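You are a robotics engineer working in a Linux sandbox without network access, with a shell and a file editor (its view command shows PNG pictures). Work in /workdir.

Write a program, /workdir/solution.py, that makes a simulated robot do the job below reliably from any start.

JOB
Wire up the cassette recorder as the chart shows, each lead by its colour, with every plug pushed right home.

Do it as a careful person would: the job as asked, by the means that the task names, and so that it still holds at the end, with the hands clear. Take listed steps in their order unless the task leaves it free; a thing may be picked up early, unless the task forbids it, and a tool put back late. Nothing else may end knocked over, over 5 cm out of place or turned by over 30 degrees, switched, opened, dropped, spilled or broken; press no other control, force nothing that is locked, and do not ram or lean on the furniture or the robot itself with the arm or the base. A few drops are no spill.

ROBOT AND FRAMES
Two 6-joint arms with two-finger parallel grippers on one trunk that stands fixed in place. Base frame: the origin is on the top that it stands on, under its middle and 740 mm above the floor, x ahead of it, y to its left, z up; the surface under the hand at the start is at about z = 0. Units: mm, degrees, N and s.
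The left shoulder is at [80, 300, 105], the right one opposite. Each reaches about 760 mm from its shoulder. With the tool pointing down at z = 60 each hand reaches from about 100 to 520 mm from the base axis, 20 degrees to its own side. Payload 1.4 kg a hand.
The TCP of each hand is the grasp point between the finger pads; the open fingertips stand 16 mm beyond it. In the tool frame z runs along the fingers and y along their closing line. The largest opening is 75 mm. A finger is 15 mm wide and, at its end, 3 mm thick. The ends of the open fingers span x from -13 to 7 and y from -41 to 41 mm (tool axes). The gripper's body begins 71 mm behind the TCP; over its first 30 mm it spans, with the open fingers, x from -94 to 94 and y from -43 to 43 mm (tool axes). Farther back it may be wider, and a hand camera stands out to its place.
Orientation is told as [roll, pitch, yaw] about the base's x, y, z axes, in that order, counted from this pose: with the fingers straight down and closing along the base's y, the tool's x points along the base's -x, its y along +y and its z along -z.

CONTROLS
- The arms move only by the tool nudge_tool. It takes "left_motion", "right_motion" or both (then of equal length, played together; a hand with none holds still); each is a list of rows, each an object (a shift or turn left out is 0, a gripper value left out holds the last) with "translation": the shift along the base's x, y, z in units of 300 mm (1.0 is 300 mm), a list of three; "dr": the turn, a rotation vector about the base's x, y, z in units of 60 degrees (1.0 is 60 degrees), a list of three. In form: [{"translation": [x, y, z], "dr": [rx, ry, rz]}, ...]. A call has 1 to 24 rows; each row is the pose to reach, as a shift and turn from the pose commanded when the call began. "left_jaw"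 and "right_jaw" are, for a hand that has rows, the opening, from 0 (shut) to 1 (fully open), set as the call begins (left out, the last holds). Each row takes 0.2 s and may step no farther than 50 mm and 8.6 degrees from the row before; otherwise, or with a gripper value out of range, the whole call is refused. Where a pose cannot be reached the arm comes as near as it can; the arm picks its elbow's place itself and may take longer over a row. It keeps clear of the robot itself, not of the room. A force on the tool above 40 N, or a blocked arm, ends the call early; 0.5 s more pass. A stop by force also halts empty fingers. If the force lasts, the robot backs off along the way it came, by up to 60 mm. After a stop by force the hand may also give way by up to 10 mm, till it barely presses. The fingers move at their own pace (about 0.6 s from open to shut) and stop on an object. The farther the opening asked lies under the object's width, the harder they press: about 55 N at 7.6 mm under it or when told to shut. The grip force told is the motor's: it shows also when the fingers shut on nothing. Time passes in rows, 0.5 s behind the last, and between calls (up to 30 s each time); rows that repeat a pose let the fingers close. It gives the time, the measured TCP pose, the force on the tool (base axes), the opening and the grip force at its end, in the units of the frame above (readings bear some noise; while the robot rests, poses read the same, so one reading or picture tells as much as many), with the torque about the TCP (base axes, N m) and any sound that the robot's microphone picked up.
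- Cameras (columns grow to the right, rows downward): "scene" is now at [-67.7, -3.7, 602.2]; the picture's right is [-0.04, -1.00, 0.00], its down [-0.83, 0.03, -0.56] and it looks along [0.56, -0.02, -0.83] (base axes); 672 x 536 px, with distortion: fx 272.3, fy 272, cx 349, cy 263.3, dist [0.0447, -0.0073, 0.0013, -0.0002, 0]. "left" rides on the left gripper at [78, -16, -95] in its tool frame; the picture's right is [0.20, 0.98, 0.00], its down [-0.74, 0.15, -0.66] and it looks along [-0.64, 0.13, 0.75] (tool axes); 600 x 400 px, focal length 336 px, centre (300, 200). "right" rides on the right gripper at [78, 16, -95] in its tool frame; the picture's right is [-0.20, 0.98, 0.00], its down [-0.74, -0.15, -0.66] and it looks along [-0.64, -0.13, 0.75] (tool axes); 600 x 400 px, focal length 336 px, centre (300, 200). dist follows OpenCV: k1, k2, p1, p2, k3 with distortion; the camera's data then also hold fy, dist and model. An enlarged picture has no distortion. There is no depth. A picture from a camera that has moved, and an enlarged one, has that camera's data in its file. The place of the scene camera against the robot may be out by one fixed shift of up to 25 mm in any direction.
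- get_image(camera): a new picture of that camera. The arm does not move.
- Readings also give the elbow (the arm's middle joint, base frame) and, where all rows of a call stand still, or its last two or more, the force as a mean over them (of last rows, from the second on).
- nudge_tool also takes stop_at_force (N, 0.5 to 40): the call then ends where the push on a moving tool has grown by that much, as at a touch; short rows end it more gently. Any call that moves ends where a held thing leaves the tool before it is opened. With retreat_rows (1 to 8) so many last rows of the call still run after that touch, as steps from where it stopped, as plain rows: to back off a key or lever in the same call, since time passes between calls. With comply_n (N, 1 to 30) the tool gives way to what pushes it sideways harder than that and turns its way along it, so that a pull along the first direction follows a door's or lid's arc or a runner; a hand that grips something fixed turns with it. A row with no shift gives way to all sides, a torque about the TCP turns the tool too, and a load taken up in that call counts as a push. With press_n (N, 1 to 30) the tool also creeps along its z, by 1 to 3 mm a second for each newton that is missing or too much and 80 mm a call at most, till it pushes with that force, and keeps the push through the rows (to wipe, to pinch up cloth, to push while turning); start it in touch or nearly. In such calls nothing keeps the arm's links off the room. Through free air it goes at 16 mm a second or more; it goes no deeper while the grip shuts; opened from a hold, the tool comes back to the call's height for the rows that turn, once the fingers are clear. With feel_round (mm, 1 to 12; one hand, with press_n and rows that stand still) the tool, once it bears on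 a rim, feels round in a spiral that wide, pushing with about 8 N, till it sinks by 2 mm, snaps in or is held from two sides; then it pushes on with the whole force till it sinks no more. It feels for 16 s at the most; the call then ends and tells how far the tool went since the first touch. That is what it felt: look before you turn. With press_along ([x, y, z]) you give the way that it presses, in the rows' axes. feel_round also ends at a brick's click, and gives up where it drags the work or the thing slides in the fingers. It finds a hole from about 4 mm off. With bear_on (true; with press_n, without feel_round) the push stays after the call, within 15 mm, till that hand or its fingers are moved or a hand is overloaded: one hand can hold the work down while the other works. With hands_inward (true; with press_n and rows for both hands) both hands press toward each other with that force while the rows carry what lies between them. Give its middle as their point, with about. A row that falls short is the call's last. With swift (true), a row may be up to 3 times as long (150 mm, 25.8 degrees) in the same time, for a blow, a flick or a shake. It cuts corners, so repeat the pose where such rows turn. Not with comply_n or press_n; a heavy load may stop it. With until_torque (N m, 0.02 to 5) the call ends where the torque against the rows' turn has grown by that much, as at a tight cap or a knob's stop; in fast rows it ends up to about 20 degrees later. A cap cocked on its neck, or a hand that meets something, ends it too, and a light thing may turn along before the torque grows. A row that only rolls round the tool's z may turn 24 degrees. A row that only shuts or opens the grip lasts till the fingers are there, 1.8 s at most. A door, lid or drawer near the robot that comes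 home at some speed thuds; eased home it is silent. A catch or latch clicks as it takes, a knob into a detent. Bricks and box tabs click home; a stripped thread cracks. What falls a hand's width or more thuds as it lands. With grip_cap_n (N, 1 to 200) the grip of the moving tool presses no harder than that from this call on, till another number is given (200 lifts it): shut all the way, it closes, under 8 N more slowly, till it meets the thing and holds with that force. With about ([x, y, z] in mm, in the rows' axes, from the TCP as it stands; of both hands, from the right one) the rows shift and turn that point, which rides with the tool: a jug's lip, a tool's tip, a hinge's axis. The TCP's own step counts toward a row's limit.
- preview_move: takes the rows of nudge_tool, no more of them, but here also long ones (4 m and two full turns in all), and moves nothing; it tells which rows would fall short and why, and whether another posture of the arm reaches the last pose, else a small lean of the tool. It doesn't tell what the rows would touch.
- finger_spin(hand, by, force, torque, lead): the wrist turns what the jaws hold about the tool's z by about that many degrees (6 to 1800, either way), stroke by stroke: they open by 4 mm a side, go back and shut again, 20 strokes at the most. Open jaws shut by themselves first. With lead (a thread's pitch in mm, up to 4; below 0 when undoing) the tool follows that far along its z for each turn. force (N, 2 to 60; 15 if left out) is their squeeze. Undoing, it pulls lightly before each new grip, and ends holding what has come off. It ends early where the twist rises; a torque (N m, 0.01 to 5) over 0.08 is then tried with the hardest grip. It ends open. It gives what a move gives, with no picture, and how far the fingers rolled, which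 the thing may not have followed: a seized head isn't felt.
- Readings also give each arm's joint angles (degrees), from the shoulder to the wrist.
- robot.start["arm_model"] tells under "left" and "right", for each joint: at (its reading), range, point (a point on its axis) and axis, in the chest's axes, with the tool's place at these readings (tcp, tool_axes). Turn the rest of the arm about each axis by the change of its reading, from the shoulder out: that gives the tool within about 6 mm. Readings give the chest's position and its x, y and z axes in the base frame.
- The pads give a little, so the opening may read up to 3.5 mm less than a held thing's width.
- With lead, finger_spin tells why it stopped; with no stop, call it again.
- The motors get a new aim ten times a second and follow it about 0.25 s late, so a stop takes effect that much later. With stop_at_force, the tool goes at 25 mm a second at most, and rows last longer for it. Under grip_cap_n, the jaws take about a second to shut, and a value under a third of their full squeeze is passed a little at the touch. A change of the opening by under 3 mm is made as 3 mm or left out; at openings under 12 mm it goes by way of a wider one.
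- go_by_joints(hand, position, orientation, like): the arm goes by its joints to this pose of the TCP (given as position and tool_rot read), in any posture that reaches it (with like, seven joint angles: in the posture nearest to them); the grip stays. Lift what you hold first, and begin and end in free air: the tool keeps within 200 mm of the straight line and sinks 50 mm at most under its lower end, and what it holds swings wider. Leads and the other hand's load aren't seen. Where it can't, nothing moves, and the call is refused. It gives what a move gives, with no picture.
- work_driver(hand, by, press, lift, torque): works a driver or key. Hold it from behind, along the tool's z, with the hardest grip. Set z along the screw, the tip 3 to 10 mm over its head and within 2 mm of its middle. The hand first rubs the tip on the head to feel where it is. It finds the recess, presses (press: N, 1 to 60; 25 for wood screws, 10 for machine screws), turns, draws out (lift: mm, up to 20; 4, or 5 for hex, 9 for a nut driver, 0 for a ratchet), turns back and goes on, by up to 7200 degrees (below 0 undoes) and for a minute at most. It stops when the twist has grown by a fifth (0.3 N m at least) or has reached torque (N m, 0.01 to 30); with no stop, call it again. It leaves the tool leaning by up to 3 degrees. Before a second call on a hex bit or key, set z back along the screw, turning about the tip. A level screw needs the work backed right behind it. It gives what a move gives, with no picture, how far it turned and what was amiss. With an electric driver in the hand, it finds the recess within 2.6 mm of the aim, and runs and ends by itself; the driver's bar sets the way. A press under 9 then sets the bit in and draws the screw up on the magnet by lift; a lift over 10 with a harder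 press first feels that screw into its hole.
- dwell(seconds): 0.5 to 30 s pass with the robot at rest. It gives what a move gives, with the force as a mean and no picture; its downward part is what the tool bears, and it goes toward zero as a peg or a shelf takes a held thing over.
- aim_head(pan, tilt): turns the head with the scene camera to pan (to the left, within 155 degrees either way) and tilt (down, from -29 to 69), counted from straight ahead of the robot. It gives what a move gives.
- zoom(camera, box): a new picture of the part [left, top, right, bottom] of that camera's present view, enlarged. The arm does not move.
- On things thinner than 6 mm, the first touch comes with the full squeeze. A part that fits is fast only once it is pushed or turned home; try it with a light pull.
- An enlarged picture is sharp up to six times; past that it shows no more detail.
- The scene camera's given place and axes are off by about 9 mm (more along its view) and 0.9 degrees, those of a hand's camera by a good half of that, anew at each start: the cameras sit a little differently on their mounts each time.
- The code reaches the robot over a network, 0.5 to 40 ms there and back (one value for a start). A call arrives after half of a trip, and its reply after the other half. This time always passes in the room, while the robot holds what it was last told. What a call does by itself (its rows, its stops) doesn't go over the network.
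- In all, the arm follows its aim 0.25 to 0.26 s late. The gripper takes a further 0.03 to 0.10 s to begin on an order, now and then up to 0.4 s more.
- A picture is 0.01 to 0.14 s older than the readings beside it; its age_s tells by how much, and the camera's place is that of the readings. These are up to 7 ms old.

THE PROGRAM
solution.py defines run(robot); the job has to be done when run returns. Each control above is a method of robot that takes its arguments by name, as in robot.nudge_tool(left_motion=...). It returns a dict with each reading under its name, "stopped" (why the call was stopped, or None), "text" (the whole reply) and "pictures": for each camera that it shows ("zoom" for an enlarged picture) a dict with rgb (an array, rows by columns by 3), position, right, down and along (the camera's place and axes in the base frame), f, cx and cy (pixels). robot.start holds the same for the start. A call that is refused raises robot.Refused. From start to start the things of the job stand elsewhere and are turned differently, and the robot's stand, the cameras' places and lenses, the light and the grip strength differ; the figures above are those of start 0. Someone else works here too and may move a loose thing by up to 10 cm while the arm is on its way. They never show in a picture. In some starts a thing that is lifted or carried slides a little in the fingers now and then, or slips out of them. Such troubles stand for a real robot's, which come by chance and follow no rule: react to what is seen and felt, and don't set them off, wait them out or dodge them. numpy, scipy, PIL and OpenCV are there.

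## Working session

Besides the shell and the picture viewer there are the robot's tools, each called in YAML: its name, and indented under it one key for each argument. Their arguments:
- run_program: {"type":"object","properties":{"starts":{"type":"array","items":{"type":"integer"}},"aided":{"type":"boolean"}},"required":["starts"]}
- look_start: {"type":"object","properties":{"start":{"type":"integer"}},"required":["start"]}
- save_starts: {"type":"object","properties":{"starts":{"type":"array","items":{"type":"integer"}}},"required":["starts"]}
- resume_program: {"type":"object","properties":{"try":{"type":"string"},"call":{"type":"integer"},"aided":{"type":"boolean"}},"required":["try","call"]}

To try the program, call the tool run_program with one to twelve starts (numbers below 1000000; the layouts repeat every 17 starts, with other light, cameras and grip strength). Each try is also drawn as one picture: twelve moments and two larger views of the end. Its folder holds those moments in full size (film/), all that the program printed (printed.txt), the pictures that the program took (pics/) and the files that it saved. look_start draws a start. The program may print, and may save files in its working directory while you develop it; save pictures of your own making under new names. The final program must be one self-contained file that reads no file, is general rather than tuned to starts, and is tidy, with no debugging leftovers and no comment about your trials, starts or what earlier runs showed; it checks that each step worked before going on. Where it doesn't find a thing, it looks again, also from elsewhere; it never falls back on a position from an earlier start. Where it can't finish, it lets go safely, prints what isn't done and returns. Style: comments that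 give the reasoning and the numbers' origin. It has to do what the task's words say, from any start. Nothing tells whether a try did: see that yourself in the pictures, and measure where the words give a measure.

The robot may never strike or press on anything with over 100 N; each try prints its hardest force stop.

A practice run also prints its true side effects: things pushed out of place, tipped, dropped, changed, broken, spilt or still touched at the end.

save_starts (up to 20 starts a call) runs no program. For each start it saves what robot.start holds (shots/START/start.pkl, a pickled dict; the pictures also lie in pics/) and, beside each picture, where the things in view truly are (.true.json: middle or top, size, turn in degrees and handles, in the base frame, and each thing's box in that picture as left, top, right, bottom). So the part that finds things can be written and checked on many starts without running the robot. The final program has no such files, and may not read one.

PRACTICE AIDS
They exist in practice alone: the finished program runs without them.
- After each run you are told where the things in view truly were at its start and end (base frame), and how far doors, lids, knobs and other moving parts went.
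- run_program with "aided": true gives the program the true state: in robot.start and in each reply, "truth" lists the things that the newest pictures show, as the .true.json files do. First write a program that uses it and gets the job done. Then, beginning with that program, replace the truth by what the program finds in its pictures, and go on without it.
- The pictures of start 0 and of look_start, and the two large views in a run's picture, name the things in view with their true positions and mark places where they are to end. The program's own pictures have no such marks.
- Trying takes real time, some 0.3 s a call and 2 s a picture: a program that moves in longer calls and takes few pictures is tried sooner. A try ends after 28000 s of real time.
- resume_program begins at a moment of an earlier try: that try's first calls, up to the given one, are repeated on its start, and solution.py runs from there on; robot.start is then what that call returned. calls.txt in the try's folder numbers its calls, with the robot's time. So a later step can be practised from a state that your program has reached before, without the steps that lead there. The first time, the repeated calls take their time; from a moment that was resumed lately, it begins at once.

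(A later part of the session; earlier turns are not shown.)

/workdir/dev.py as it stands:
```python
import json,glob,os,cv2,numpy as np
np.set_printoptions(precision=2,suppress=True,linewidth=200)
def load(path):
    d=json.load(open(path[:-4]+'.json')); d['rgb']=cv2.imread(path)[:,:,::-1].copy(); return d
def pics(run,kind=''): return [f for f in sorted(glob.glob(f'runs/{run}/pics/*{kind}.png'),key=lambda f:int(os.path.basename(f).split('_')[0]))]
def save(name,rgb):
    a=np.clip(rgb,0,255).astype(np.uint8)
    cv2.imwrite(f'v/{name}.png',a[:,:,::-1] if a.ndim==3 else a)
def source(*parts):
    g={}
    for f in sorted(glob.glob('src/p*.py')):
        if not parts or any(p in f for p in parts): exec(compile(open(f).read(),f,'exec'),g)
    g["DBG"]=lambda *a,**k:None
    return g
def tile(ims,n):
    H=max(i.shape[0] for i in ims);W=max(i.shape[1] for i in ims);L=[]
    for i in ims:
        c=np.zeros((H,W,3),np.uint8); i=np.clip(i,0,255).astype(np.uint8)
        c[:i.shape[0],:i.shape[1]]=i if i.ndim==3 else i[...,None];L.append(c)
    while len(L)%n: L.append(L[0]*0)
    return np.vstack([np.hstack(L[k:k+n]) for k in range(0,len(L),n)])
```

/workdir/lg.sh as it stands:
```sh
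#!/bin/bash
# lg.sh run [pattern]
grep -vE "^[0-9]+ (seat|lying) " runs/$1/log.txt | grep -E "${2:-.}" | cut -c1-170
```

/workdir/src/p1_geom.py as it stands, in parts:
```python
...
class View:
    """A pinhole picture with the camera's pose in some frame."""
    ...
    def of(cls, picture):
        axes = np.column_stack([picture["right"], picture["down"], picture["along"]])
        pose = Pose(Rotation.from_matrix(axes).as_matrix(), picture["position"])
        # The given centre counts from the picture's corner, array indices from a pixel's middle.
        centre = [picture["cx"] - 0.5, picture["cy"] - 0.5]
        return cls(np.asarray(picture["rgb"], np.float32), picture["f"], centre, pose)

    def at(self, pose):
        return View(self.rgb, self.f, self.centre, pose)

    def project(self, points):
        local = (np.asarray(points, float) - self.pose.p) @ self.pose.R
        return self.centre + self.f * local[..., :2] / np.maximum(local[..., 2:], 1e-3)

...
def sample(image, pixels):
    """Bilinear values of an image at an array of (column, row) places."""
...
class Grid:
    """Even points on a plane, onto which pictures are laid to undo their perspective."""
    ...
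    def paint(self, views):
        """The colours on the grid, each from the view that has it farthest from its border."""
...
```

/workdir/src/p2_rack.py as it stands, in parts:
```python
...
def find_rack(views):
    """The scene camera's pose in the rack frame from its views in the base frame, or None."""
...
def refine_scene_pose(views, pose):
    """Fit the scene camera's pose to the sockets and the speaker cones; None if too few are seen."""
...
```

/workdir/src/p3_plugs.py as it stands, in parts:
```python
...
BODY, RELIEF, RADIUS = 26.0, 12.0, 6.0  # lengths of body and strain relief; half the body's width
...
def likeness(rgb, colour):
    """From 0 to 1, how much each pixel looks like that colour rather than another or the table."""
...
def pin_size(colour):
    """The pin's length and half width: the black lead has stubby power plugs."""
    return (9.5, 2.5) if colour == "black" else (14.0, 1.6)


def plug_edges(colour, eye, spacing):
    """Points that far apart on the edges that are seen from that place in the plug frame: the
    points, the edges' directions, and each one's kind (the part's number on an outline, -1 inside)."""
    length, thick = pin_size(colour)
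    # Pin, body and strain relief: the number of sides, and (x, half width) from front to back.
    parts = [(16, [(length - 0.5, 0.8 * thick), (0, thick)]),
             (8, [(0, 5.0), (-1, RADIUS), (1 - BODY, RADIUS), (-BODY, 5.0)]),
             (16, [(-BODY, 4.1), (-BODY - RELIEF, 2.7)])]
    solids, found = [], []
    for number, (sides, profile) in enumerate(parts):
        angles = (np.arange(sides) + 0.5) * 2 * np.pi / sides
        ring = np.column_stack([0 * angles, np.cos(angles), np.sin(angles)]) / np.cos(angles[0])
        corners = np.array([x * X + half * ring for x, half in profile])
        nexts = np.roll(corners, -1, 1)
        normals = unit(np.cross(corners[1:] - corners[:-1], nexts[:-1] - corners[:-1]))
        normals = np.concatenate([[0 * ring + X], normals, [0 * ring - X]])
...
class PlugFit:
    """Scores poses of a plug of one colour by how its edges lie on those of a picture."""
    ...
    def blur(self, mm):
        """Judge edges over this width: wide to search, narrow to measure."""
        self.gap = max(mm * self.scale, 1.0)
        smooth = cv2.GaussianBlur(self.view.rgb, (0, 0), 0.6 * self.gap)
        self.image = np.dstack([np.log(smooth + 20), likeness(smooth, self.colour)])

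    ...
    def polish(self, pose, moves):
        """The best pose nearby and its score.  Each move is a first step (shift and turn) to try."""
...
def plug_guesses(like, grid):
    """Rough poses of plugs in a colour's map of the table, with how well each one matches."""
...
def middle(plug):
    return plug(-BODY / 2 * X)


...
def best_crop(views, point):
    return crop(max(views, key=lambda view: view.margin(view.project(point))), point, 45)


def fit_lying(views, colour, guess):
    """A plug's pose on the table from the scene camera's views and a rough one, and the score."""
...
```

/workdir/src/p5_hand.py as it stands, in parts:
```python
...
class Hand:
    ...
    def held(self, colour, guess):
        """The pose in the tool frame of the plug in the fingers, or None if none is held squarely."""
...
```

```bash
cd /workdir; wc -l runs/015_start0/log.txt; ./lg.sh 015_start0 | head -110
```

```text
936 runs/015_start0/log.txt
19 table (gaps, , loose, 12)
20 plan (yellow, ([-75.7, -25.7,   6. ]), 10, 6, right, 0.0, 0.21)
21 near (([-5.6,  0.3,  2.2]), (0.0), 0.58)
22 down (([-0.3,  1. , -0.5]), ([-0.6,  0.3,  0.3]))
23 held (([ 30.1,   0.1, -11.1]), (-0.4), 0.67, 1.0, 11.7)
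24 held (([ 30.3,   0. , -11. ]), (-0.7), 0.67, 1.0, 11.7)
25 enter (([-3.8,  1.1,  2. ]), ([1.6, 0.5, 0.7]), ([-5. , -0.9,  1.5]))
26 held (([ 29.9,   0. , -11.1]), (-0.3), 0.67, 1.0, 11.7)
27 enter (([-2.9,  0.3,  2.1]), ([1.3, 0.4, 0.5]), ([-5.4, -0.2,  1.6]))
28 held (([ 29.8,   0.1, -11.3]), (0.3), 0.68, 1.0, 11.7)
29 enter (([-3.5, -0.2,  3. ]), ([ 1.2,  0. , -0.7]), ([-4.3,  0.2,  0. ]))
30 held (([ 29.9,   0. , -14.5]), (7.3), 0.67, 1.0, 11.7)
31 enter (([-6. ,  0.1, -0.8]), ([ 1.4, -0. , -3. ]), ([-5.4,  0.3, -0.4]))
32 held (([ 29.7,  -0. , -14.5]), (7.6), 0.65, 1.0, 11.7)
33 enter (([-4.2, -0.2,  1.5]), ([ 1.5, -1.4, -2.6]), ([-5.9, -0.3,  1. ]))
34 held (([ 30. ,   0.1, -14.2]), (7.3), 0.65, 1.0, 11.7)
35 enter (([-4.8,  0.9,  0.8]), ([ 1.4,  1. , -0.7]), ([-4.4,  0. , -1.8]))
54 table (gaps, , loose, 12)
55 plan (red, ([-77.5,  19.5,   6. ]), 6, 5, right, 0.0, 0.21)
56 near (([-5.8,  0.5,  2.2]), (-0.4), 0.52)
57 down (([1.3, 1.4, 0.8]), ([-0.7, -0.7,  0.6]))
58 held (([ 28.1,   0. , -11.3]), (-0.1), 0.62, 1.0, 11.7)
59 held (([ 27.7,   0.1, -11.5]), (0.3), 0.63, 1.0, 11.7)
60 enter (([-3.9,  1.2,  1.2]), ([0.8, 0.1, 0.1]), ([-4.6, -0.1, -0.8]))
61 held (([ 27.4,   0. , -11.2]), (-0.1), 0.61, 1.0, 11.7)
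62 enter (([-4. ,  2.3,  4. ]), ([0.8, 0. , 0.4]), ([-5.6, -1. ,  0.3]))
63 held (([ 27.1,   0.1, -11.2]), (-0.1), 0.65, 1.0, 11.7)
64 enter (([-5.7,  0.1,  0.7]), ([ 0.3,  0.1, -0.8]), ([-3.3, -2.4,  1.1]))
65 held (([ 27.3,   0.1, -11.3]), (0.1), 0.62, 1.0, 11.7)
66 enter (([-3.5,  0.5,  3.3]), ([0.6, 0. , 1.4]), ([-6.4, -2. ,  0.7]))
67 held (([ 27.4,   0.1, -11.2]), (-0.3), 0.63, 1.0, 11.7)
68 enter (([-5. , -0.3, -0. ]), ([ 0.6, -1.2,  0.3]), ([-4.1,  0.4,  0.3]))
69 held (([ 27.2,   0. , -11. ]), (-0.6), 0.62, 1.0, 11.7)
70 enter (([-4.4,  0.2,  2.6]), ([1.6, 1.1, 0.6]), ([-3.8, -0.4, -1.1]))
71 stop (right, stopped in row 3 (right hand): the force on the tool passed its limit at 40 N (the readings are from after the stop); the commanded pose is now the measur
90 table (gaps, 5:9.7, loose, 11)
91 plan (white, ([-77.1, 201.8,   6. ]), 14, 1, left, 0.0, 0.21)
92 near (([-4.4, -0.7,  1.5]), (-0.1), 0.49)
93 down (([ 0.4, -2.9,  1.4]), ([0.1, 0.2, 0.1]))
94 held (([ 27.2,  -0.5, -11.4]), (-0.3), 0.54, 0.54, 11.4)
95 held (([ 27.1,  -0.5, -11.5]), (-0.0), 0.55, 0.57, 11.4)
96 enter (([-3.7, -1.1,  0.7]), ([-3.2,  2.5, -9. ]), ([-6.2,  0.1,  0. ]))
97 held (([ 27.7,  -0.4, -13. ]), (3.0), 0.53, 0.48, 11.2)
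98 enter (([-2.9, -1.8,  2.5]), ([ 3. , -0.3, -1.9]), ([-4.2, -1.1, -1.8]))
99 held (([ 27.3,  -0.4, -14.3]), (6.6), 0.58, 0.37, 11.4)
100 enter (([-3.5,  0.6,  2.4]), ([ 2.8, -0.2, -3.2]), ([-4.6, -1.7, -1.1]))
101 held (([ 27. ,  -0.5, -14.2]), (7.3), 0.55, 0.32, 11.4)
102 enter (([-3.8, -1.6,  0.5]), ([ 5.1, -0.3,  0.2]), ([-5.8,  0.5,  1.1]))
103 push (16N:-7.3 23N:-7.3 22N:-6.5 28N:-3.0 31N:-3.0 eased -3.0, [])
122 table (gaps, 1:0.6 5:9.7, loose, 9)
123 plan (red, ([-72.3, 103.6,   6. ]), 40, 2, right, 0.0, 0.33)
124 near (([-2.5,  0.3,  1. ]), (-0.4), 0.35)
125 down (([-3.9, -0.1, -0.1]), ([-1.4, -2.6,  5.1]))
126 held (([ 31.1,   0. , -10. ]), (-1.0), 0.53, 0.98, 11.7)
127 held (([ 30.6,   0.1, -10. ]), (-0.8), 0.56, 1.0, 11.7)
128 enter (([-8.5, -4.1, -5.4]), ([-3.1, -4.7, -6.5]), ([-4.4, -1.5, -0.4]))
129 held (([ 31.1,   0. , -10. ]), (-1.0), 0.58, 1.0, 11.7)
130 enter (([-8.6, -4. , -5.3]), ([-2.5, -5.3, -6.5]), ([-6.4,  0.6,  1.9]))
131 held (([ 31.2,  -0. , -10. ]), (-0.9), 0.57, 1.0, 11.7)
132 enter (([-8.6, -6.8, -8.9]), ([-2.4, -5. , -6.2]), ([-5.1,  0.5,  1. ]))
133 held (([ 31.1,  -0. , -10. ]), (-0.9), 0.57, 1.0, 11.7)
134 enter (([-8.4, -4.7, -6.8]), ([-2.5, -5.4, -6.1]), ([-6.2, -1.9,  0.5]))
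135 held (([ 31.2,  -0. , -10. ]), (-0.9), 0.56, 1.0, 11.7)
136 enter (([-8.5, -3.3, -4.3]), ([-2.4, -5.4, -7.5]), ([-4. ,  1. ,  0.6]))
137 held (([ 31.5,  -0.1, -10. ]), (-1.0), 0.56, 1.0, 11.7)
138 enter (([-8.7, -4.8, -6.9]), ([-2.1, -5.7, -5.2]), ([-5.4, -1.8, -1.3]))
157 table (gaps, 1:0.6 5:9.5, loose, 10)
158 plan (red, ([-80.9, 124.4,   6. ]), 33, 2, left, 0.0, 0.33)
159 near (([ 4.5,  0.6, -0.9]), (0.5), 0.32)
160 down (([ 0. , -0.8,  1.7]), ([-0.1,  1.3,  1.5]))
161 held (([19.7, -0.5, -9.3]), (-0.9), 0.6, 1.0, 11.7)
162 held (([19.3, -0.6, -9.5]), (-0.4), 0.61, 0.98, 11.7)
181 table (gaps, 1:0.6 5:9.6, loose, 10)
182 plan (white, ([-43.7, 145.7,   6. ]), -19, 4, left, 0.0, 0.45)
183 near (([-3.6, -1.1,  1.4]), (-0.3), 0.37)
184 down (([ 1.3, -0.5, -0.3]), ([0. , 0.5, 0.9]))
185 held (([ 26.9,  -0.5, -11.9]), (3.2), 0.47, 0.5, 11.7)
186 held (([ 27. ,  -0.4, -11.7]), (2.8), 0.47, 0.58, 11.7)
187 enter (([-3.8, -0.9,  2.3]), ([ 2.2, -0.2, -1.6]), ([-3.9,  0.7, -0.8]))
188 held (([ 26.9,  -0.4, -11.7]), (2.8), 0.48, 0.46, 11.7)
189 enter (([-3.2, -0.7,  3.1]), ([ 1.8, -0.2, -1.5]), ([-5.3,  1.3, -1.5]))
190 held (([ 27.5,  -0.3, -11.8]), (2.9), 0.46, 0.59, 11.7)
191 enter (([-4.7, -0.5,  1.9]), ([ 2. , -0. , -2.9]), ([-3.6, -0.7, -2.5]))
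192 held (([ 27.8,  -0.2, -11.9]), (3.0), 0.48, 0.54, 11.7)
193 enter (([-3.4, -1.8,  3.3]), ([ 2.9, -0.1, -0.3]), ([-4. ,  1.2,  0. ]))
194 held (([ 29.2,  -0.1, -12.3]), (3.4), 0.46, 0.52, 11.7)
195 enter (([-3. , -1.3,  4.5]), ([ 3.2, -1.1, -1.9]), ([-3.4,  0. , -2.1]))
196 push (10N:-5.6 13N:-4.8 20N:-4.0 24N:-3.9 28N:0.2 eased 0.2, [])
215 table (gaps, 1:0.1 4:0.6 5:9.5, loose, 9)
216 plan (red, ([-103. ,  135.7,    6. ]), 47, 2, right, 0.0, 0.29)
217 near (([-5.8, -1.5, -5.1]), (-0.4), 0.16)
236 table (gaps, 1:0.2 4:0.7 5:9.4, loose, 9)
237 plan (black, ([ -96.9, -135.7,    6. ]), -7, 7, right, 0.0, 0.56)
238 near (([-0.4,  0.1,  0.4]), (0.2), 0.33)
239 down (([-0.7, -2.1,  0.4]), ([-6.6, -0.3,  8.6]))
240 held (([ 24. ,  -0. , -13.1]), (7.4), 0.59, 0.85, 11.7)
241 held (([ 24.9,  -0.1, -11.8]), (4.2), 0.53, 0.85, 11.7)
242 enter (([-9.2, -5.6, -7. ]), ([ -2.7,  -5. , -10. ]), ([-6.2, -0.3,  0.2]))
243 held (([ 24.3,  -0.1, -13.1]), (7.3), 0.54, 0.87, 11.7)
244 enter (([-9.2, -4.8, -7.9]), ([ -3.1,  -6.8, -11.2]), ([-7.4,  0.2,  2.6]))
245 held (([ 24.5,  -0.1, -11.5]), (3.8), 0.54, 0.86, 11.7)
246 enter (([-8.8, -4. , -6.8]), ([ -3.2,  -5.5, -10.7]), ([-5.8, -0.1,  0.2]))
247 held (([ 24.2,  -0.1, -13.1]), (7.3), 0.55, 0.88, 11.7)
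248 enter (([-8.1, -4.3, -6.9]), ([ -3.1,  -6. , -10.3]), ([-5.2, -0.2,  0.1]))
249 held (([ 24.7,  -0.1, -11.7]), (4.1), 0.54, 0.85, 11.7)
250 enter (([-9.6, -5.3, -7.3]), ([ -2.9,  -5.7, -10.2]), ([-3.6,  0. , -0.4]))
251 held (([ 24.3,  -0.1, -13.1]), (7.2), 0.55, 0.88, 11.7)
252 enter (([-9.2, -4.9, -7.4]), ([ -3. ,  -5.4, -11. ]), ([-6.3, -0.5,  0.3]))
271 table (gaps, 1:0.2 4:0.7 5:9.5, loose, 9)
272 plan (yellow, ([-58.6, -93.5,   6. ]), -4, 9, right, 0.0, 0.49)
```

View /workdir/runs/015_start0/film.png

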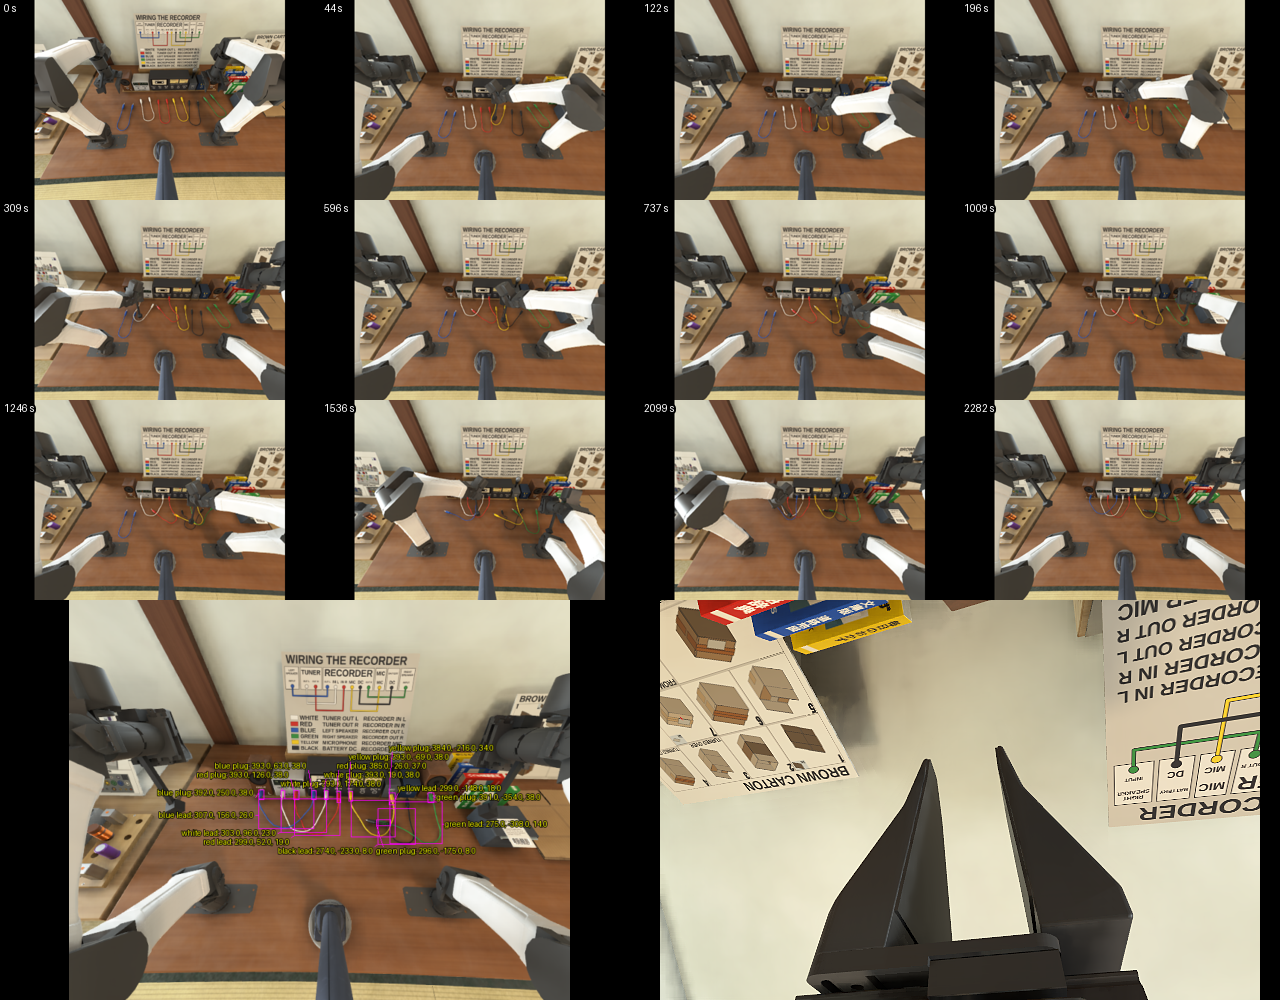

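```bash
cd /workdir && awk '{print $4}' runs/015_start0/calls.txt | sort | uniq -c; ls -l --time-style=full-iso runs/015_start0/*.jpg | awk '{print substr($7,1,8),substr($9,17,5)}' | head -12 | tr '\n' ' '; echo; ./lg.sh 015_start0 "push|stop|shift|width|table" | tail -n +10 | cut -c1-140 | head -70; du -sh runs/015_start0; df -h . | tail -1
```

```text
      1 aim_head
    580 get_image
   1011 nudge_tool
   2524 preview_move
    361 zoom
21:53:30 d0019 21:56:46 d0054 21:59:52 d0090 22:02:22 d0122 22:05:55 d0157 22:06:42 d0181 22:09:28 d0215 22:09:42 d0236 22:12:30 d0271 22:13:33 d0297 22:16:46 d0335 22:17:40 d0359 
215 table (gaps, 1:0.1 4:0.6 5:9.5, loose, 9)
236 table (gaps, 1:0.2 4:0.7 5:9.4, loose, 9)
271 table (gaps, 1:0.2 4:0.7 5:9.5, loose, 9)
278 push (15N:-10.4 21N:-10.4 21N:-10.4 28N:-10.4 27N:-10.4 eased -10.4, [])
297 table (gaps, 1:0.2 4:0.7 5:9.4 9:12.0, loose, 8)
314 stop (right, None, ["right hand out of reach, approached as far as the arm can: row 1 (row 1: the arm would meet the robots body; short 
315 stop (right, None, ["right hand out of reach, approached as far as the arm can: row 1 (row 1: the arm would meet the robots body; short 
316 stop (right, None, ["right hand out of reach, approached as far as the arm can: row 1 (row 1: the arm would meet the robots body; short 
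335 table (gaps, 1:0.1 4:0.7 5:9.4 9:12.3, loose, 6)
359 table (gaps, 1:0.2 4:0.7 5:9.4 9:11.4, loose, 8)
383 table (gaps, 1:0.2 4:0.7 5:9.4 9:11.6, loose, 8)
411 table (gaps, 1:0.2 4:0.7 5:9.5 9:11.0, loose, 8)
432 table (gaps, 1:0.2 4:0.7 5:9.4 9:11.2, loose, 8)
461 table (gaps, 1:0.2 4:0.5 5:9.4 9:11.2, loose, 8)
496 table (gaps, 1:0.2 4:0.5 5:9.4 9:11.3, loose, 8)
531 table (gaps, 1:0.2 4:0.6 5:9.4 9:11.4, loose, 8)
560 table (gaps, 1:0.2 4:0.7 5:9.4 9:11.3, loose, 8)
571 stop (right, None, ["right hand out of reach, approached as far as the arm can: row 1 (row 1: the arm would meet the robots body; short 
572 stop (right, None, ["right hand out of reach, approached as far as the arm can: row 1 (row 1: the arm would meet the robots body; short 
573 stop (right, None, ["right hand out of reach, approached as far as the arm can: row 1 (row 1: the arm would meet the robots body; short 
592 table (gaps, 1:0.2 4:0.7 5:9.5 9:11.3, loose, 8)
595 shift (left, ([-55., 165.,   6.]), 0, 20, 0)
616 table (gaps, 1:0.2 4:0.3 5:9.5 9:11.3, loose, 8)
623 push (12N:-8.0 15N:-5.3 22N:-3.6 26N:-3.6 29N:-3.6 eased -3.6, [])
642 table (gaps, 1:0.2 2:-0.3 4:0.2 5:9.5 9:11.3, loose, 7)
664 table (gaps, 1:0.1 2:0.3 4:0.2 5:9.6 9:11.3, loose, 7)
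672 push (11N:-8.1 17N:-4.0 22N:-3.9 26N:-3.9 30N:-3.9 eased -3.9, [])
691 table (gaps, 1:0.1 2:0.3 3:-0.9 4:0.2 5:9.4 9:11.3, loose, 6)
694 shift (right, ([ -70., -225.,    6.]), 0, 20, 0)
715 table (gaps, 1:0.2 2:-0.3 3:-0.8 4:0.2 5:9.4 9:11.1, loose, 6)
750 table (gaps, 1:0.2 2:-0.3 3:-0.8 4:0.2 5:9.4 9:11.3, loose, 6)
762 stop (right, stopped in row 3 (right hand): the arm was blocked; the commanded pose is now the measured one, [])
763 push (15N:-5.0 19N:-0.1 22N:1.0 24N:2.2 -1N:-4.9 eased -4.9, [])
782 table (gaps, 1:0.2 2:-0.3 3:-0.8 4:0.2 5:9.5 9:11.5 11:1.4, loose, 5)
784 shift (right, ([-130.,  -30.,    6.]), 0, 20, 0)
805 table (gaps, 1:0.2 2:-0.3 3:-0.8 4:0.2 5:9.5 9:11.6 11:1.6, loose, 5)
829 table (gaps, 1:0.2 2:-0.3 3:-0.8 4:0.2 5:9.4 9:11.7 11:1.6, loose, 5)
836 push (16N:-7.4 19N:-4.9 27N:-3.4 32N:-3.3 34N:-3.3 eased -3.3, [])
855 table (gaps, 1:0.2 2:-0.3 3:-0.8 4:0.1 5:9.5 6:0.2 9:11.6 11:1.6, loose, 4)
876 table (gaps, 1:0.1 2:-0.3 3:-0.8 4:0.2 5:9.4 6:0.2 9:11.6 11:1.6, loose, 4)
900 table (gaps, 1:0.2 2:-0.3 3:-0.8 4:0.2 5:9.4 6:-0.0 9:11.6 11:1.6, loose, 4)
924 table (gaps, 1:0.2 2:-0.3 3:-0.8 4:0.2 5:9.5 6:0.0 9:11.6 11:1.7, loose, 4)
949 table (gaps, 1:0.2 2:-0.3 3:-0.8 4:0.2 5:9.4 6:-0.0 9:11.6 11:1.7, loose, 4)
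975 table (gaps, 1:0.2 2:-0.3 3:-0.8 4:0.2 5:9.5 6:0.5 9:11.6 11:1.7, loose, 4)
983 stop (right, stopped in row 3 (right hand): the force on the tool passed its limit at 42 N (the readings are from after the stop); the c
984 push (20N:-1.0 20N:0.3 30N:1.4 35N:1.4 1N:-9.3 eased -3.8, [])
1003 table (gaps, 1:0.2 2:-0.3 3:-0.7 4:0.2 5:9.5 6:-0.2 9:11.6 11:1.7, loose, 4)
1006 shift (left, ([-55., 255.,   6.]), 0, 20, 0)
1027 table (gaps, 1:0.2 2:-0.1 3:-0.5 4:0.2 5:9.2 6:-0.1 9:11.6 11:1.7, loose, 4)
1035 stop (left, stopped in row 3 (left hand): the arm was blocked; the commanded pose is now the measured one, [])
1036 push (14N:-6.7 18N:-3.1 21N:-3.1 26N:-3.1 -1N:-4.2 eased -4.2, [])
1055 table (gaps, 0:1.3 1:0.2 2:0.2 3:-0.4 4:0.2 5:9.4 6:-0.0 9:11.6 11:1.7, loose, 3)
1058 shift (right, ([ -55., -120.,    6.]), 0, 20, 0)
1079 table (gaps, 0:0.8 1:0.1 2:0.4 3:-0.4 4:0.2 5:9.4 6:-0.2 9:11.7 11:1.8, loose, 3)
1083 shift (right, ([-55., -75.,   6.]), 0, 20, 0)
1103 table (gaps, 0:0.8 1:0.1 2:-0.3 3:-0.4 4:0.2 5:9.2 6:0.4 9:11.7 11:1.7, loose, 3)
1105 shift (right, ([ -55., -120.,    6.]), 0, 20, 0)
1126 table (gaps, 0:0.9 1:0.2 2:0.3 3:-0.4 4:0.2 5:9.4 6:0.5 9:11.7 11:1.7, loose, 3)
1130 shift (right, ([-55., -75.,   6.]), 0, 20, 0)
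1150 table (gaps, 0:0.8 1:0.0 2:0.3 3:-0.4 4:0.2 5:9.4 6:-0.1 9:11.7 11:1.7, loose, 3)
1154 shift (right, ([-55., -75.,   6.]), 0, 20, 0)
1174 table (gaps, 0:0.8 1:0.1 2:0.3 3:-0.4 4:0.2 5:9.4 6:-0.2 9:11.7 11:1.7, loose, 3)
1178 shift (right, ([-55., -75.,   6.]), 0, 20, 0)
1198 table (gaps, 0:0.8 1:0.2 2:0.3 3:-0.4 4:0.2 5:9.5 6:0.4 9:11.7 11:1.7, loose, 3)
1202 shift (right, ([-55., -75.,   6.]), 0, 20, 0)
1222 table (gaps, 0:0.8 1:0.2 2:0.3 3:-0.4 4:0.2 5:9.5 6:0.4 9:11.7 11:1.7, loose, 3)
1226 shift (right, ([-55., -75.,   6.]), 0, 20, 0)
371M	runs/015_start0
/dev/vda        252G  2.0G   80G   3% /
```

```bash
cd /workdir && cat >> dev.py <<'EOF'
def dump(g,f):
    import pickle
    c,png,fo,ce,R,p,qR,qp=pickle.load(open(f,'rb'))
    return c,g['View'](cv2.imdecode(png,1).astype(np.float32),fo,ce,g['Pose'](R,p)),g['Pose'](qR,qp)
EOF
cat > t.py <<'EOF'
from dev import *
g=source(); globals().update(g)
fs=sorted(glob.glob('runs/015_start0/*held.pkl')); D=[]; last=None
for f in fs:
    c,v,q=dump(g,f)
    if last is None or c!=last[0] or abs(q.p-last[1]).max()>1.5: D.append((c,v,q,f))
    last=(c,q.p)
print(len(D))
ims=[]
for c,v,q,f in D[:24]:
    m=v.project(q(-20*X)).astype(int); im=v.rgb[max(m[1]-130,0):m[1]+130,m[0]-130:m[0]+130]*(2.5 if c=='black' else 1)
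    ims.append(im)
save('a',tile(ims,6))
D=[d for d in D if d[0]!='black']
# radial profile of each ring: best (x, r) with the fitted pose
def ringscore(x,r,n):
    a=(np.arange(64)+.5)/64*2*np.pi
    if n==8: fa=np.round(a/(np.pi/4))*np.pi/4; rad=r/np.cos(a-fa)
    else: fa=a; rad=r+0*a
    P=np.c_[0*a+x,rad*np.cos(a),rad*np.sin(a)]; N=np.c_[0*a,np.cos(fa),np.sin(fa)]*.08
    return np.mean([np.tanh(np.linalg.norm(sample(im,v.project(q(P+N)))-sample(im,v.project(q(P-N))),axis=-1)/.15).mean() for (c,v,q,f),im in zip(D,IM)])
IM=[np.log(cv2.GaussianBlur(d[1].rgb,(0,0),.7)+20) for d in D]
for name,x0,r0,n in (('outer',-25,6,8),('inner',-26,5,8),('base',-26,4.1,0),('end',-37,2.7,0)):
    G=[(ringscore(x,r,n),x,r) for x in x0+np.arange(-3,3.1,.5) for r in r0+np.arange(-.4,.41,.05)]
    print(name,np.array(max(G)))
EOF
time python3 t.py
```

```text
32
outer [  0.73 -25.     5.95]
inner [  0.64 -26.     5.05]
base [  0.62 -26.5    4.1 ]
end [  0.53 -35.5    2.9 ]
real	0m2.455s
user	0m2.286s
sys	0m0.244s
```

View /workdir/v/a.png

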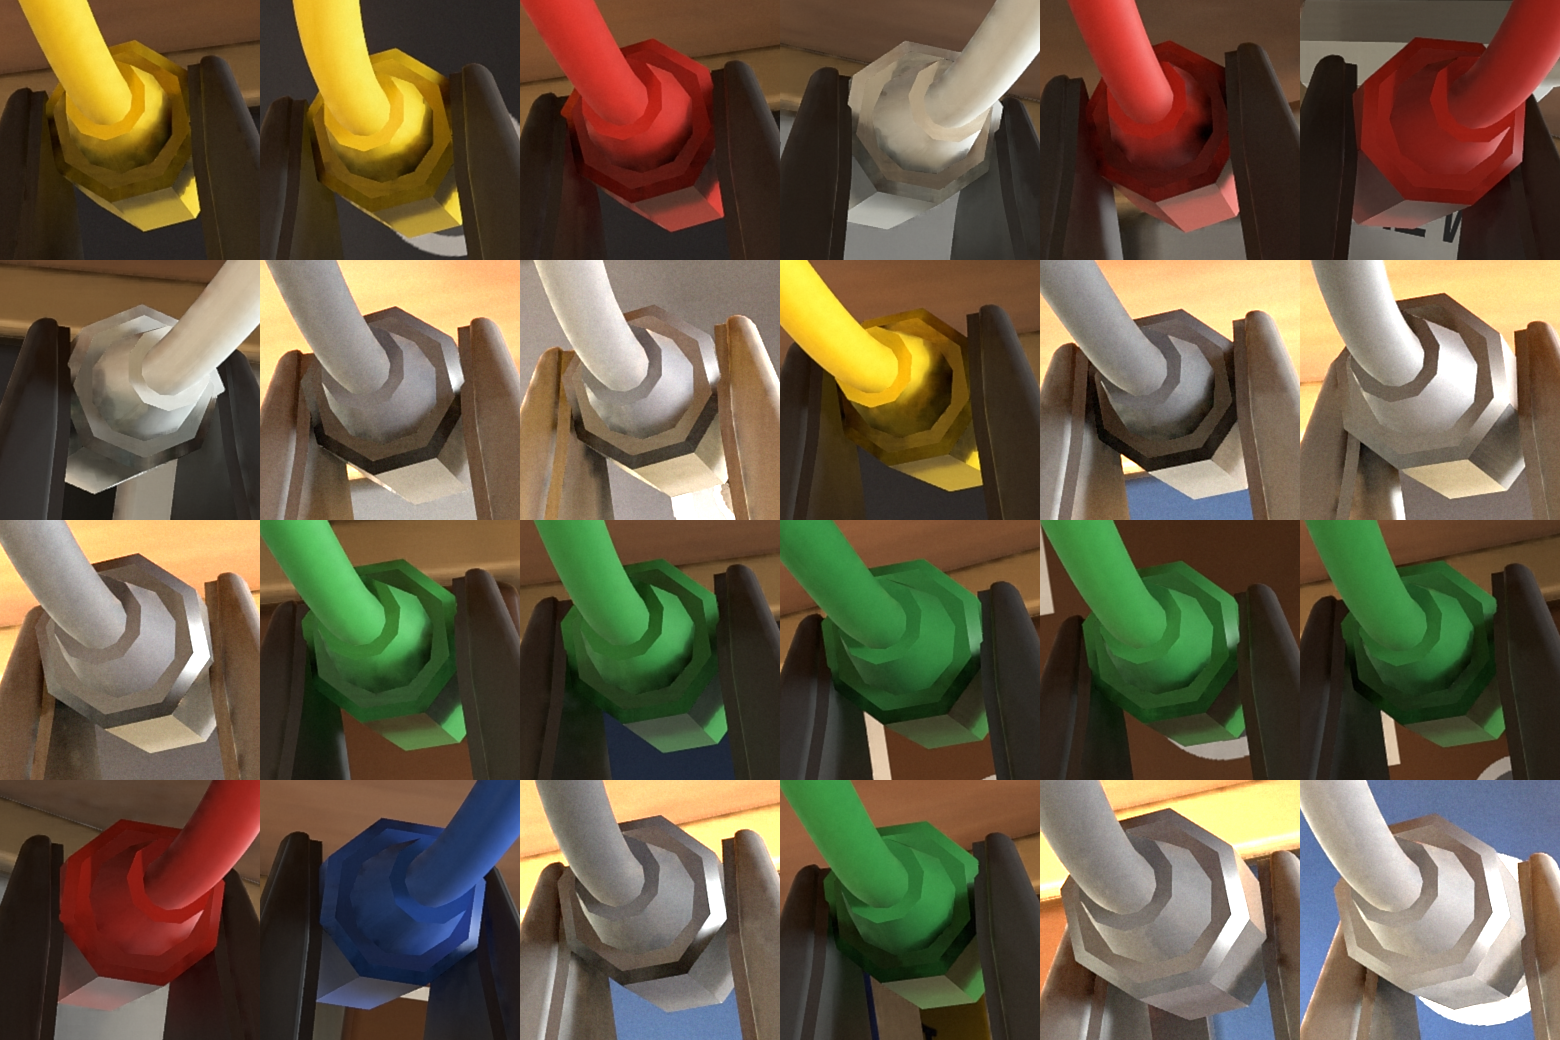

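```bash
cd /workdir && python3 - <<'EOF'
import cv2,numpy as np
a=cv2.imread('runs/010_start0/pics/035_zoom.png'); b=cv2.imread('runs/008_start0/pics/022_zoom.png')[15:135,110:370]
a=cv2.resize(a[30:280,240:600],None,fx=3,fy=3,interpolation=cv2.INTER_CUBIC); b=cv2.resize(b,None,fx=4.15,fy=4.15,interpolation=cv2.INTER_CUBIC)
b=cv2.resize(b,(1080,498)); cv2.imwrite('v/a.png',np.vstack([a,b]))
EOF
cat > t.py <<'EOF'
from dev import *
import pickle,time
src=open('src/p3_plugs.py').read().replace("""    length, thick = pin_size(colour)
""","""    length, thick = M[0],M[1]
""").replace("[(0, 5.0), (-1, RADIUS), (1 - BODY, RADIUS), (-BODY, 5.0)]","[(0, M[3]-1), (-M[5], M[3]), (1.2 - M[2], M[3]), (-M[2], M[3]-1)]").replace("[(-BODY, 4.1), (-BODY - RELIEF, 2.7)]","[(-M[2], 4.1), (-M[2]-M[4], 2.9)]")
g=source('p1','p2'); exec(src,g); M=np.array([14,1.6,27,6,10,1.]); g['M']=M; globals().update(g)
FITS=[]
for f in pics('015_start0','zoom')[:400]:
    pass
import itertools
Zs=[View.of(load(f)) for f in pics('015_start0','zoom')[:12]]
p=refine_scene_pose(Zs[5:8],find_rack(Zs[2:5])); vs=[z.at(p) for z in Zs[8:12]]
im,seen=Grid([-12,480,8],-Y,-X,(920,300),1.0).paint(vs); G=Grid([-12,480,8],-Y,-X,(920,300),1.0)
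for c in ('blue','red','green','yellow','white','black'):
    for s,gs in plug_guesses(likeness(im,c)*seen,G)[:2]:
        q,_=fit_lying(vs,c,gs); FITS.append((c,best_crop(vs,middle(q)),q,0))
for f in sorted(glob.glob('runs/015_start0/*near.pkl'))[:30]:
    c,v,q=dump(g,f); FITS.append((c,v,q,1))
def tot(F,m):
    M[:]=m; s=0
    for c,v,p,near in F:
        f=PlugFit(v,c,p); f.blur(.3); f.kind=f.kind*0
        mv=[[.5,0,0,0,0,0],[0,.3,0,0,0,0],[0,0,0,0,0,.5]]
        s+=f.polish(p,mv)[1]
    return s/len(F)
for cs in (('blue','red','green','yellow'),('black',)):
    F=[f for f in FITS if f[0] in cs and not f[3]]
    m=np.array([14,1.6,27,6,10,1.]) if len(cs)>1 else np.array([9,2.5,27,6,10,1.])
    for it in range(2):
        for j,st in enumerate([.4,.15,.4,.08,.4,.25]):
            e=np.arange(-3,4)*st; c=[tot(F,m+np.eye(6)[j]*k) for k in e]; m[j]+=e[np.argmax(c)]
        print(cs,m,max(c))
EOF
time python3 t.py
```

```text
('blue', 'red', 'green', 'yellow') [14.    1.15 28.2   6.16  9.6   1.  ] 0.41151088
('blue', 'red', 'green', 'yellow') [14.    1.3  28.2   6.24  9.6   1.  ] 0.41219166
('black',) [ 9.4   2.05 27.8   6.08 10.    0.75] 0.284961
('black',) [ 9.4   1.75 27.8   6.   10.    0.75] 0.28572348
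real	0m17.919s
user	0m17.964s
sys	0m0.216s
```

View /workdir/v/a.png

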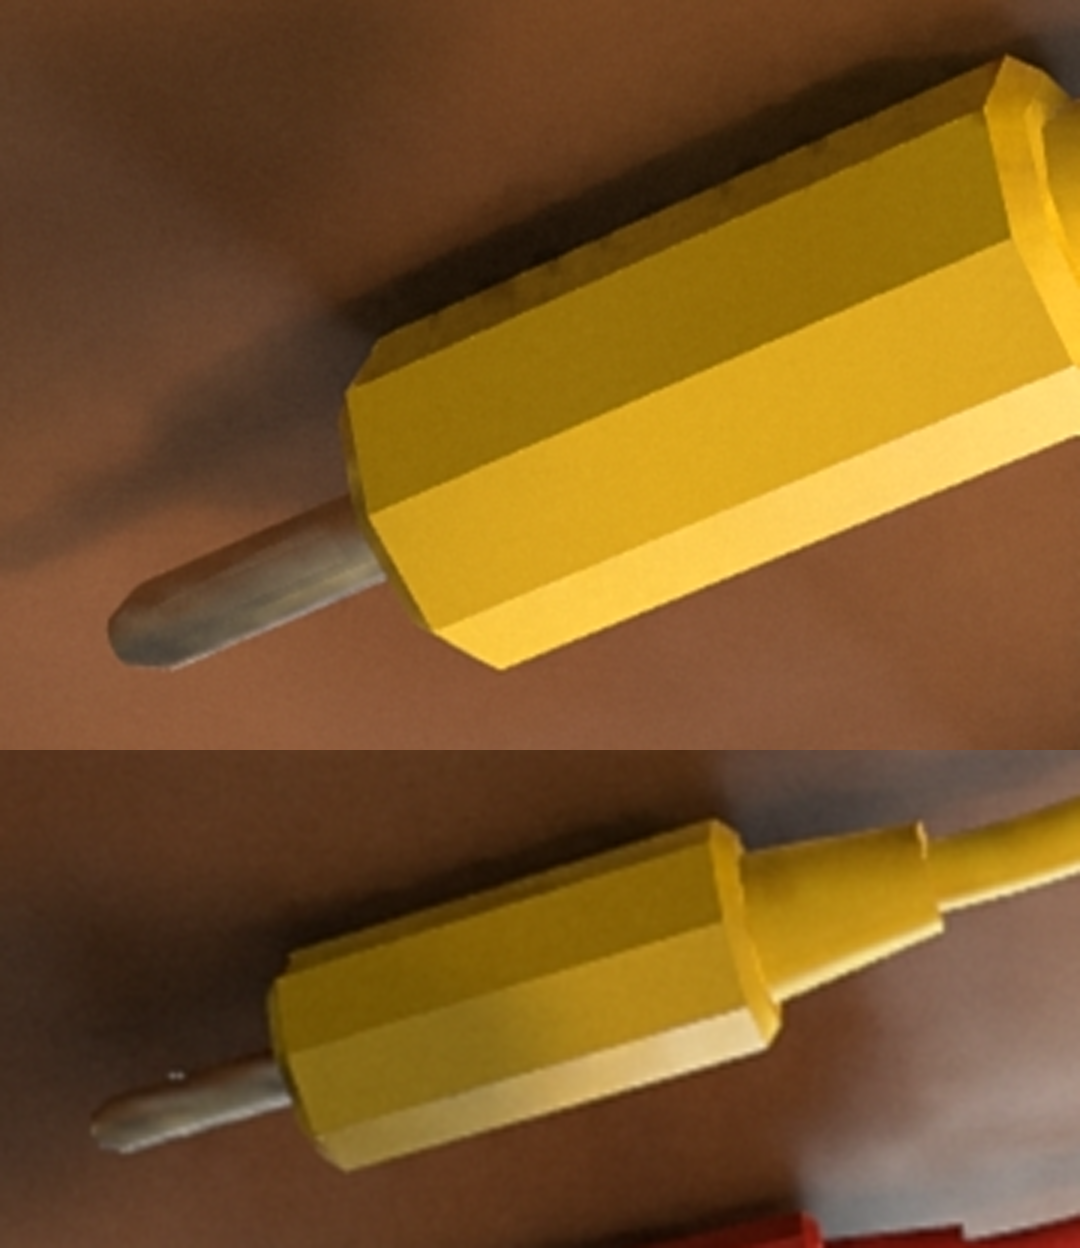

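```bash
cd /workdir && ./lg.sh 015_start0 | awk '($1>=272&&$1<=317)||($1>=751&&$1<=763)||($1>=976&&$1<=984)||($1>=1151&&$1<=1180)' | cut -c1-130; python3 - <<'EOF'
import cv2,numpy as np,glob
fs=[f'runs/015_start0/d{n:04d}_table.jpg' for n in (157,297,592,855,1003,1174)]
cv2.imwrite('v/a.png',np.vstack([np.hstack([cv2.imread(f)[:280,150:980] for f in fs[k:k+2]]) for k in (0,2,4)]))
EOF
```

```text
272 plan (yellow, ([-58.6, -93.5,   6. ]), -4, 9, right, 0.0, 0.49)
273 near (([-7.5,  0.5,  2.4]), (0.3), 0.57)
274 down (([-2.3, -2.9, -1.5]), ([-3.8, -1.3,  6.8]))
275 held (([ 33.2,  -0.4, -12.4]), (4.3), 0.62, 0.98, 11.4)
276 held (([ 33.5,  -0.4, -13.4]), (6.6), 0.63, 0.96, 11.7)
277 enter (([-10. ,  -8. , -10.4]), ([ 3.2, -2.7, -5.5]), ([-4.8,  0.4,  1.4]))
278 push (15N:-10.4 21N:-10.4 21N:-10.4 28N:-10.4 27N:-10.4 eased -10.4, [])
297 table (gaps, 1:0.2 4:0.7 5:9.4 9:12.0, loose, 8)
298 plan (black, ([-100.9, -198.6,    6. ]), -12, 10, right, 0.19, 1.2)
299 near (([-3.1,  0. ,  1.1]), (0.3), 0.38)
300 down (([-3.3, -5.3, -1.6]), ([-10.6,  -0.2,  12.7]))
301 held (([ 28.5,  -0.2, -13.1]), (7.1), 0.64, 0.86, 11.7)
302 held (([ 29.1,  -0.4, -13.4]), (7.5), 0.56, 0.8, 11.7)
303 enter (([-9.3, -5.3, -7. ]), ([ -1.6,  -4.9, -12.5]), ([-1.5, -0.6, -1.2]))
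304 held (([ 28.8,  -0.2, -13.1]), (7.0), 0.56, 0.79, 11.7)
305 enter (([-10.7,  -5. ,  -9.8]), ([ -1.9,  -7.4, -12. ]), ([-4.6,  0.2, -1.3]))
306 held (([ 29.3,  -0.3, -13.3]), (7.2), 0.55, 0.8, 11.7)
307 enter (([-10.6,  -4.2,  -9.3]), ([-1.4, -5.9, -9.8]), ([-6. ,  0.4,  1.3]))
308 held (([ 29. ,  -0.2, -13.2]), (7.2), 0.55, 0.81, 11.7)
309 enter (([-10. ,  -3.4,  -8.8]), ([ -1.6,  -6. , -12.5]), ([-4.3, -0.5,  0.2]))
310 held (([ 28.9,  -0.2, -13.1]), (6.8), 0.54, 0.79, 11.7)
311 enter (([-9.8, -4.4, -9.1]), ([ -1.8,  -6.1, -11.5]), ([-5.4,  0.6,  0.2]))
312 held (([ 28.6,  -0.1, -13.1]), (7.0), 0.56, 0.78, 11.7)
313 enter (([-9.6, -4.9, -8.3]), ([ -2. ,  -6.4, -10.4]), ([-3.8, -1.2, -1.9]))
314 stop (right, None, ["right hand out of reach, approached as far as the arm can: row 1 (row 1: the arm would meet the robots bo
315 stop (right, None, ["right hand out of reach, approached as far as the arm can: row 1 (row 1: the arm would meet the robots bo
316 stop (right, None, ["right hand out of reach, approached as far as the arm can: row 1 (row 1: the arm would meet the robots bo
751 plan (green, ([ -94.6, -303.7,    6. ]), -22, 11, right, 0.0, 1.76)
752 near (([-5. ,  0.2,  2.7]), (0.9), 0.5)
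753 down (([1.6, 0. , 0.9]), ([-0.1, -0.2,  0.2]))
754 held (([ 26.1,   0. , -10.4]), (0.2), 0.64, 0.98, 11.4)
755 held (([ 26.5,  -0. , -10.6]), (0.5), 0.62, 1.0, 11.4)
756 held (([ 26.5,  -0. , -10.6]), (0.5), 0.61, 1.0, 11.4)
757 held (([ 26.8,  -0. , -10.6]), (0.5), 0.6, 1.0, 11.2)
758 held (([ 26.4,  -0. , -10.6]), (0.5), 0.6, 1.0, 11.2)
759 held (([ 26.7,  -0. , -10.6]), (0.6), 0.6, 1.0, 11.2)
760 held (([ 26.3,   0. , -10.5]), (0.4), 0.6, 1.0, 11.2)
761 enter (([-3.6, -3. ,  0.4]), ([ 5.7,  0.8, -0.4]), ([-5.8,  0.9,  1.1]))
762 stop (right, stopped in row 3 (right hand): the arm was blocked; the commanded pose is now the measured one, [])
763 push (15N:-5.0 19N:-0.1 22N:1.0 24N:2.2 -1N:-4.9 eased -4.9, [])
976 plan (green, ([  -4.8, -326.9,    6. ]), 179, 8, np.False_, 0.0, 1.09)
977 plan (black, ([ -77.9, -277. ,    6. ]), -26, 10, right, 0.0, 1.74)
978 near (([ 3.4, -0.7, -0.7]), (-0.5), 0.3)
979 down (([7.7, 4.3, 1.1]), ([-2. ,  0.4,  2.5]))
980 held (([33.6, -0.2, -9.5]), (5.6), 0.39, 0.7, 11.7)
981 held (([ 19.9,  -0.5, -14.2]), (11.3), 0.38, 0.95, 11.7)
982 enter (([3.4, 1.4, 1.9]), ([ 8.4, -0.5, -4.5]), ([-5.1,  0.7, -0.7]))
983 stop (right, stopped in row 3 (right hand): the force on the tool passed its limit at 42 N (the readings are from after the st
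984 push (20N:-1.0 20N:0.3 30N:1.4 35N:1.4 1N:-9.3 eased -3.8, [])
1151 plan (black, ([ -35.7, -231.7,    6. ]), 173, 10, np.False_, 0.01, 0.16)
1152 plan (green, ([  -5.7, -326.9,    6. ]), 179, 8, np.False_, 0.0, 0.55)
1153 plan (black, ([-100.2,  -79.2,    6. ]), 76, 7, np.False_, 0.19, 8.32)
1154 shift (right, ([-55., -75.,   6.]), 0, 20, 0)
1155 near (([-2.4,  8.2, -6.9]), (-2.3), 0.17)
1174 table (gaps, 0:0.8 1:0.1 2:0.3 3:-0.4 4:0.2 5:9.4 6:-0.2 9:11.7 11:1.7, loose, 3)
1175 plan (black, ([ -35.8, -231.7,    6. ]), 173, 10, np.False_, 0.02, 0.17)
1176 plan (green, ([  -5.6, -326.8,    6. ]), 179, 8, np.False_, 0.0, 0.55)
1177 plan (black, ([-100.2,  -79.1,    6. ]), 76, 7, np.False_, 0.17, 9.77)
1178 shift (right, ([-55., -75.,   6.]), 0, 20, 0)
1179 near (([4.7, 6.4, 3.8]), (-2.7), 0.14)
```

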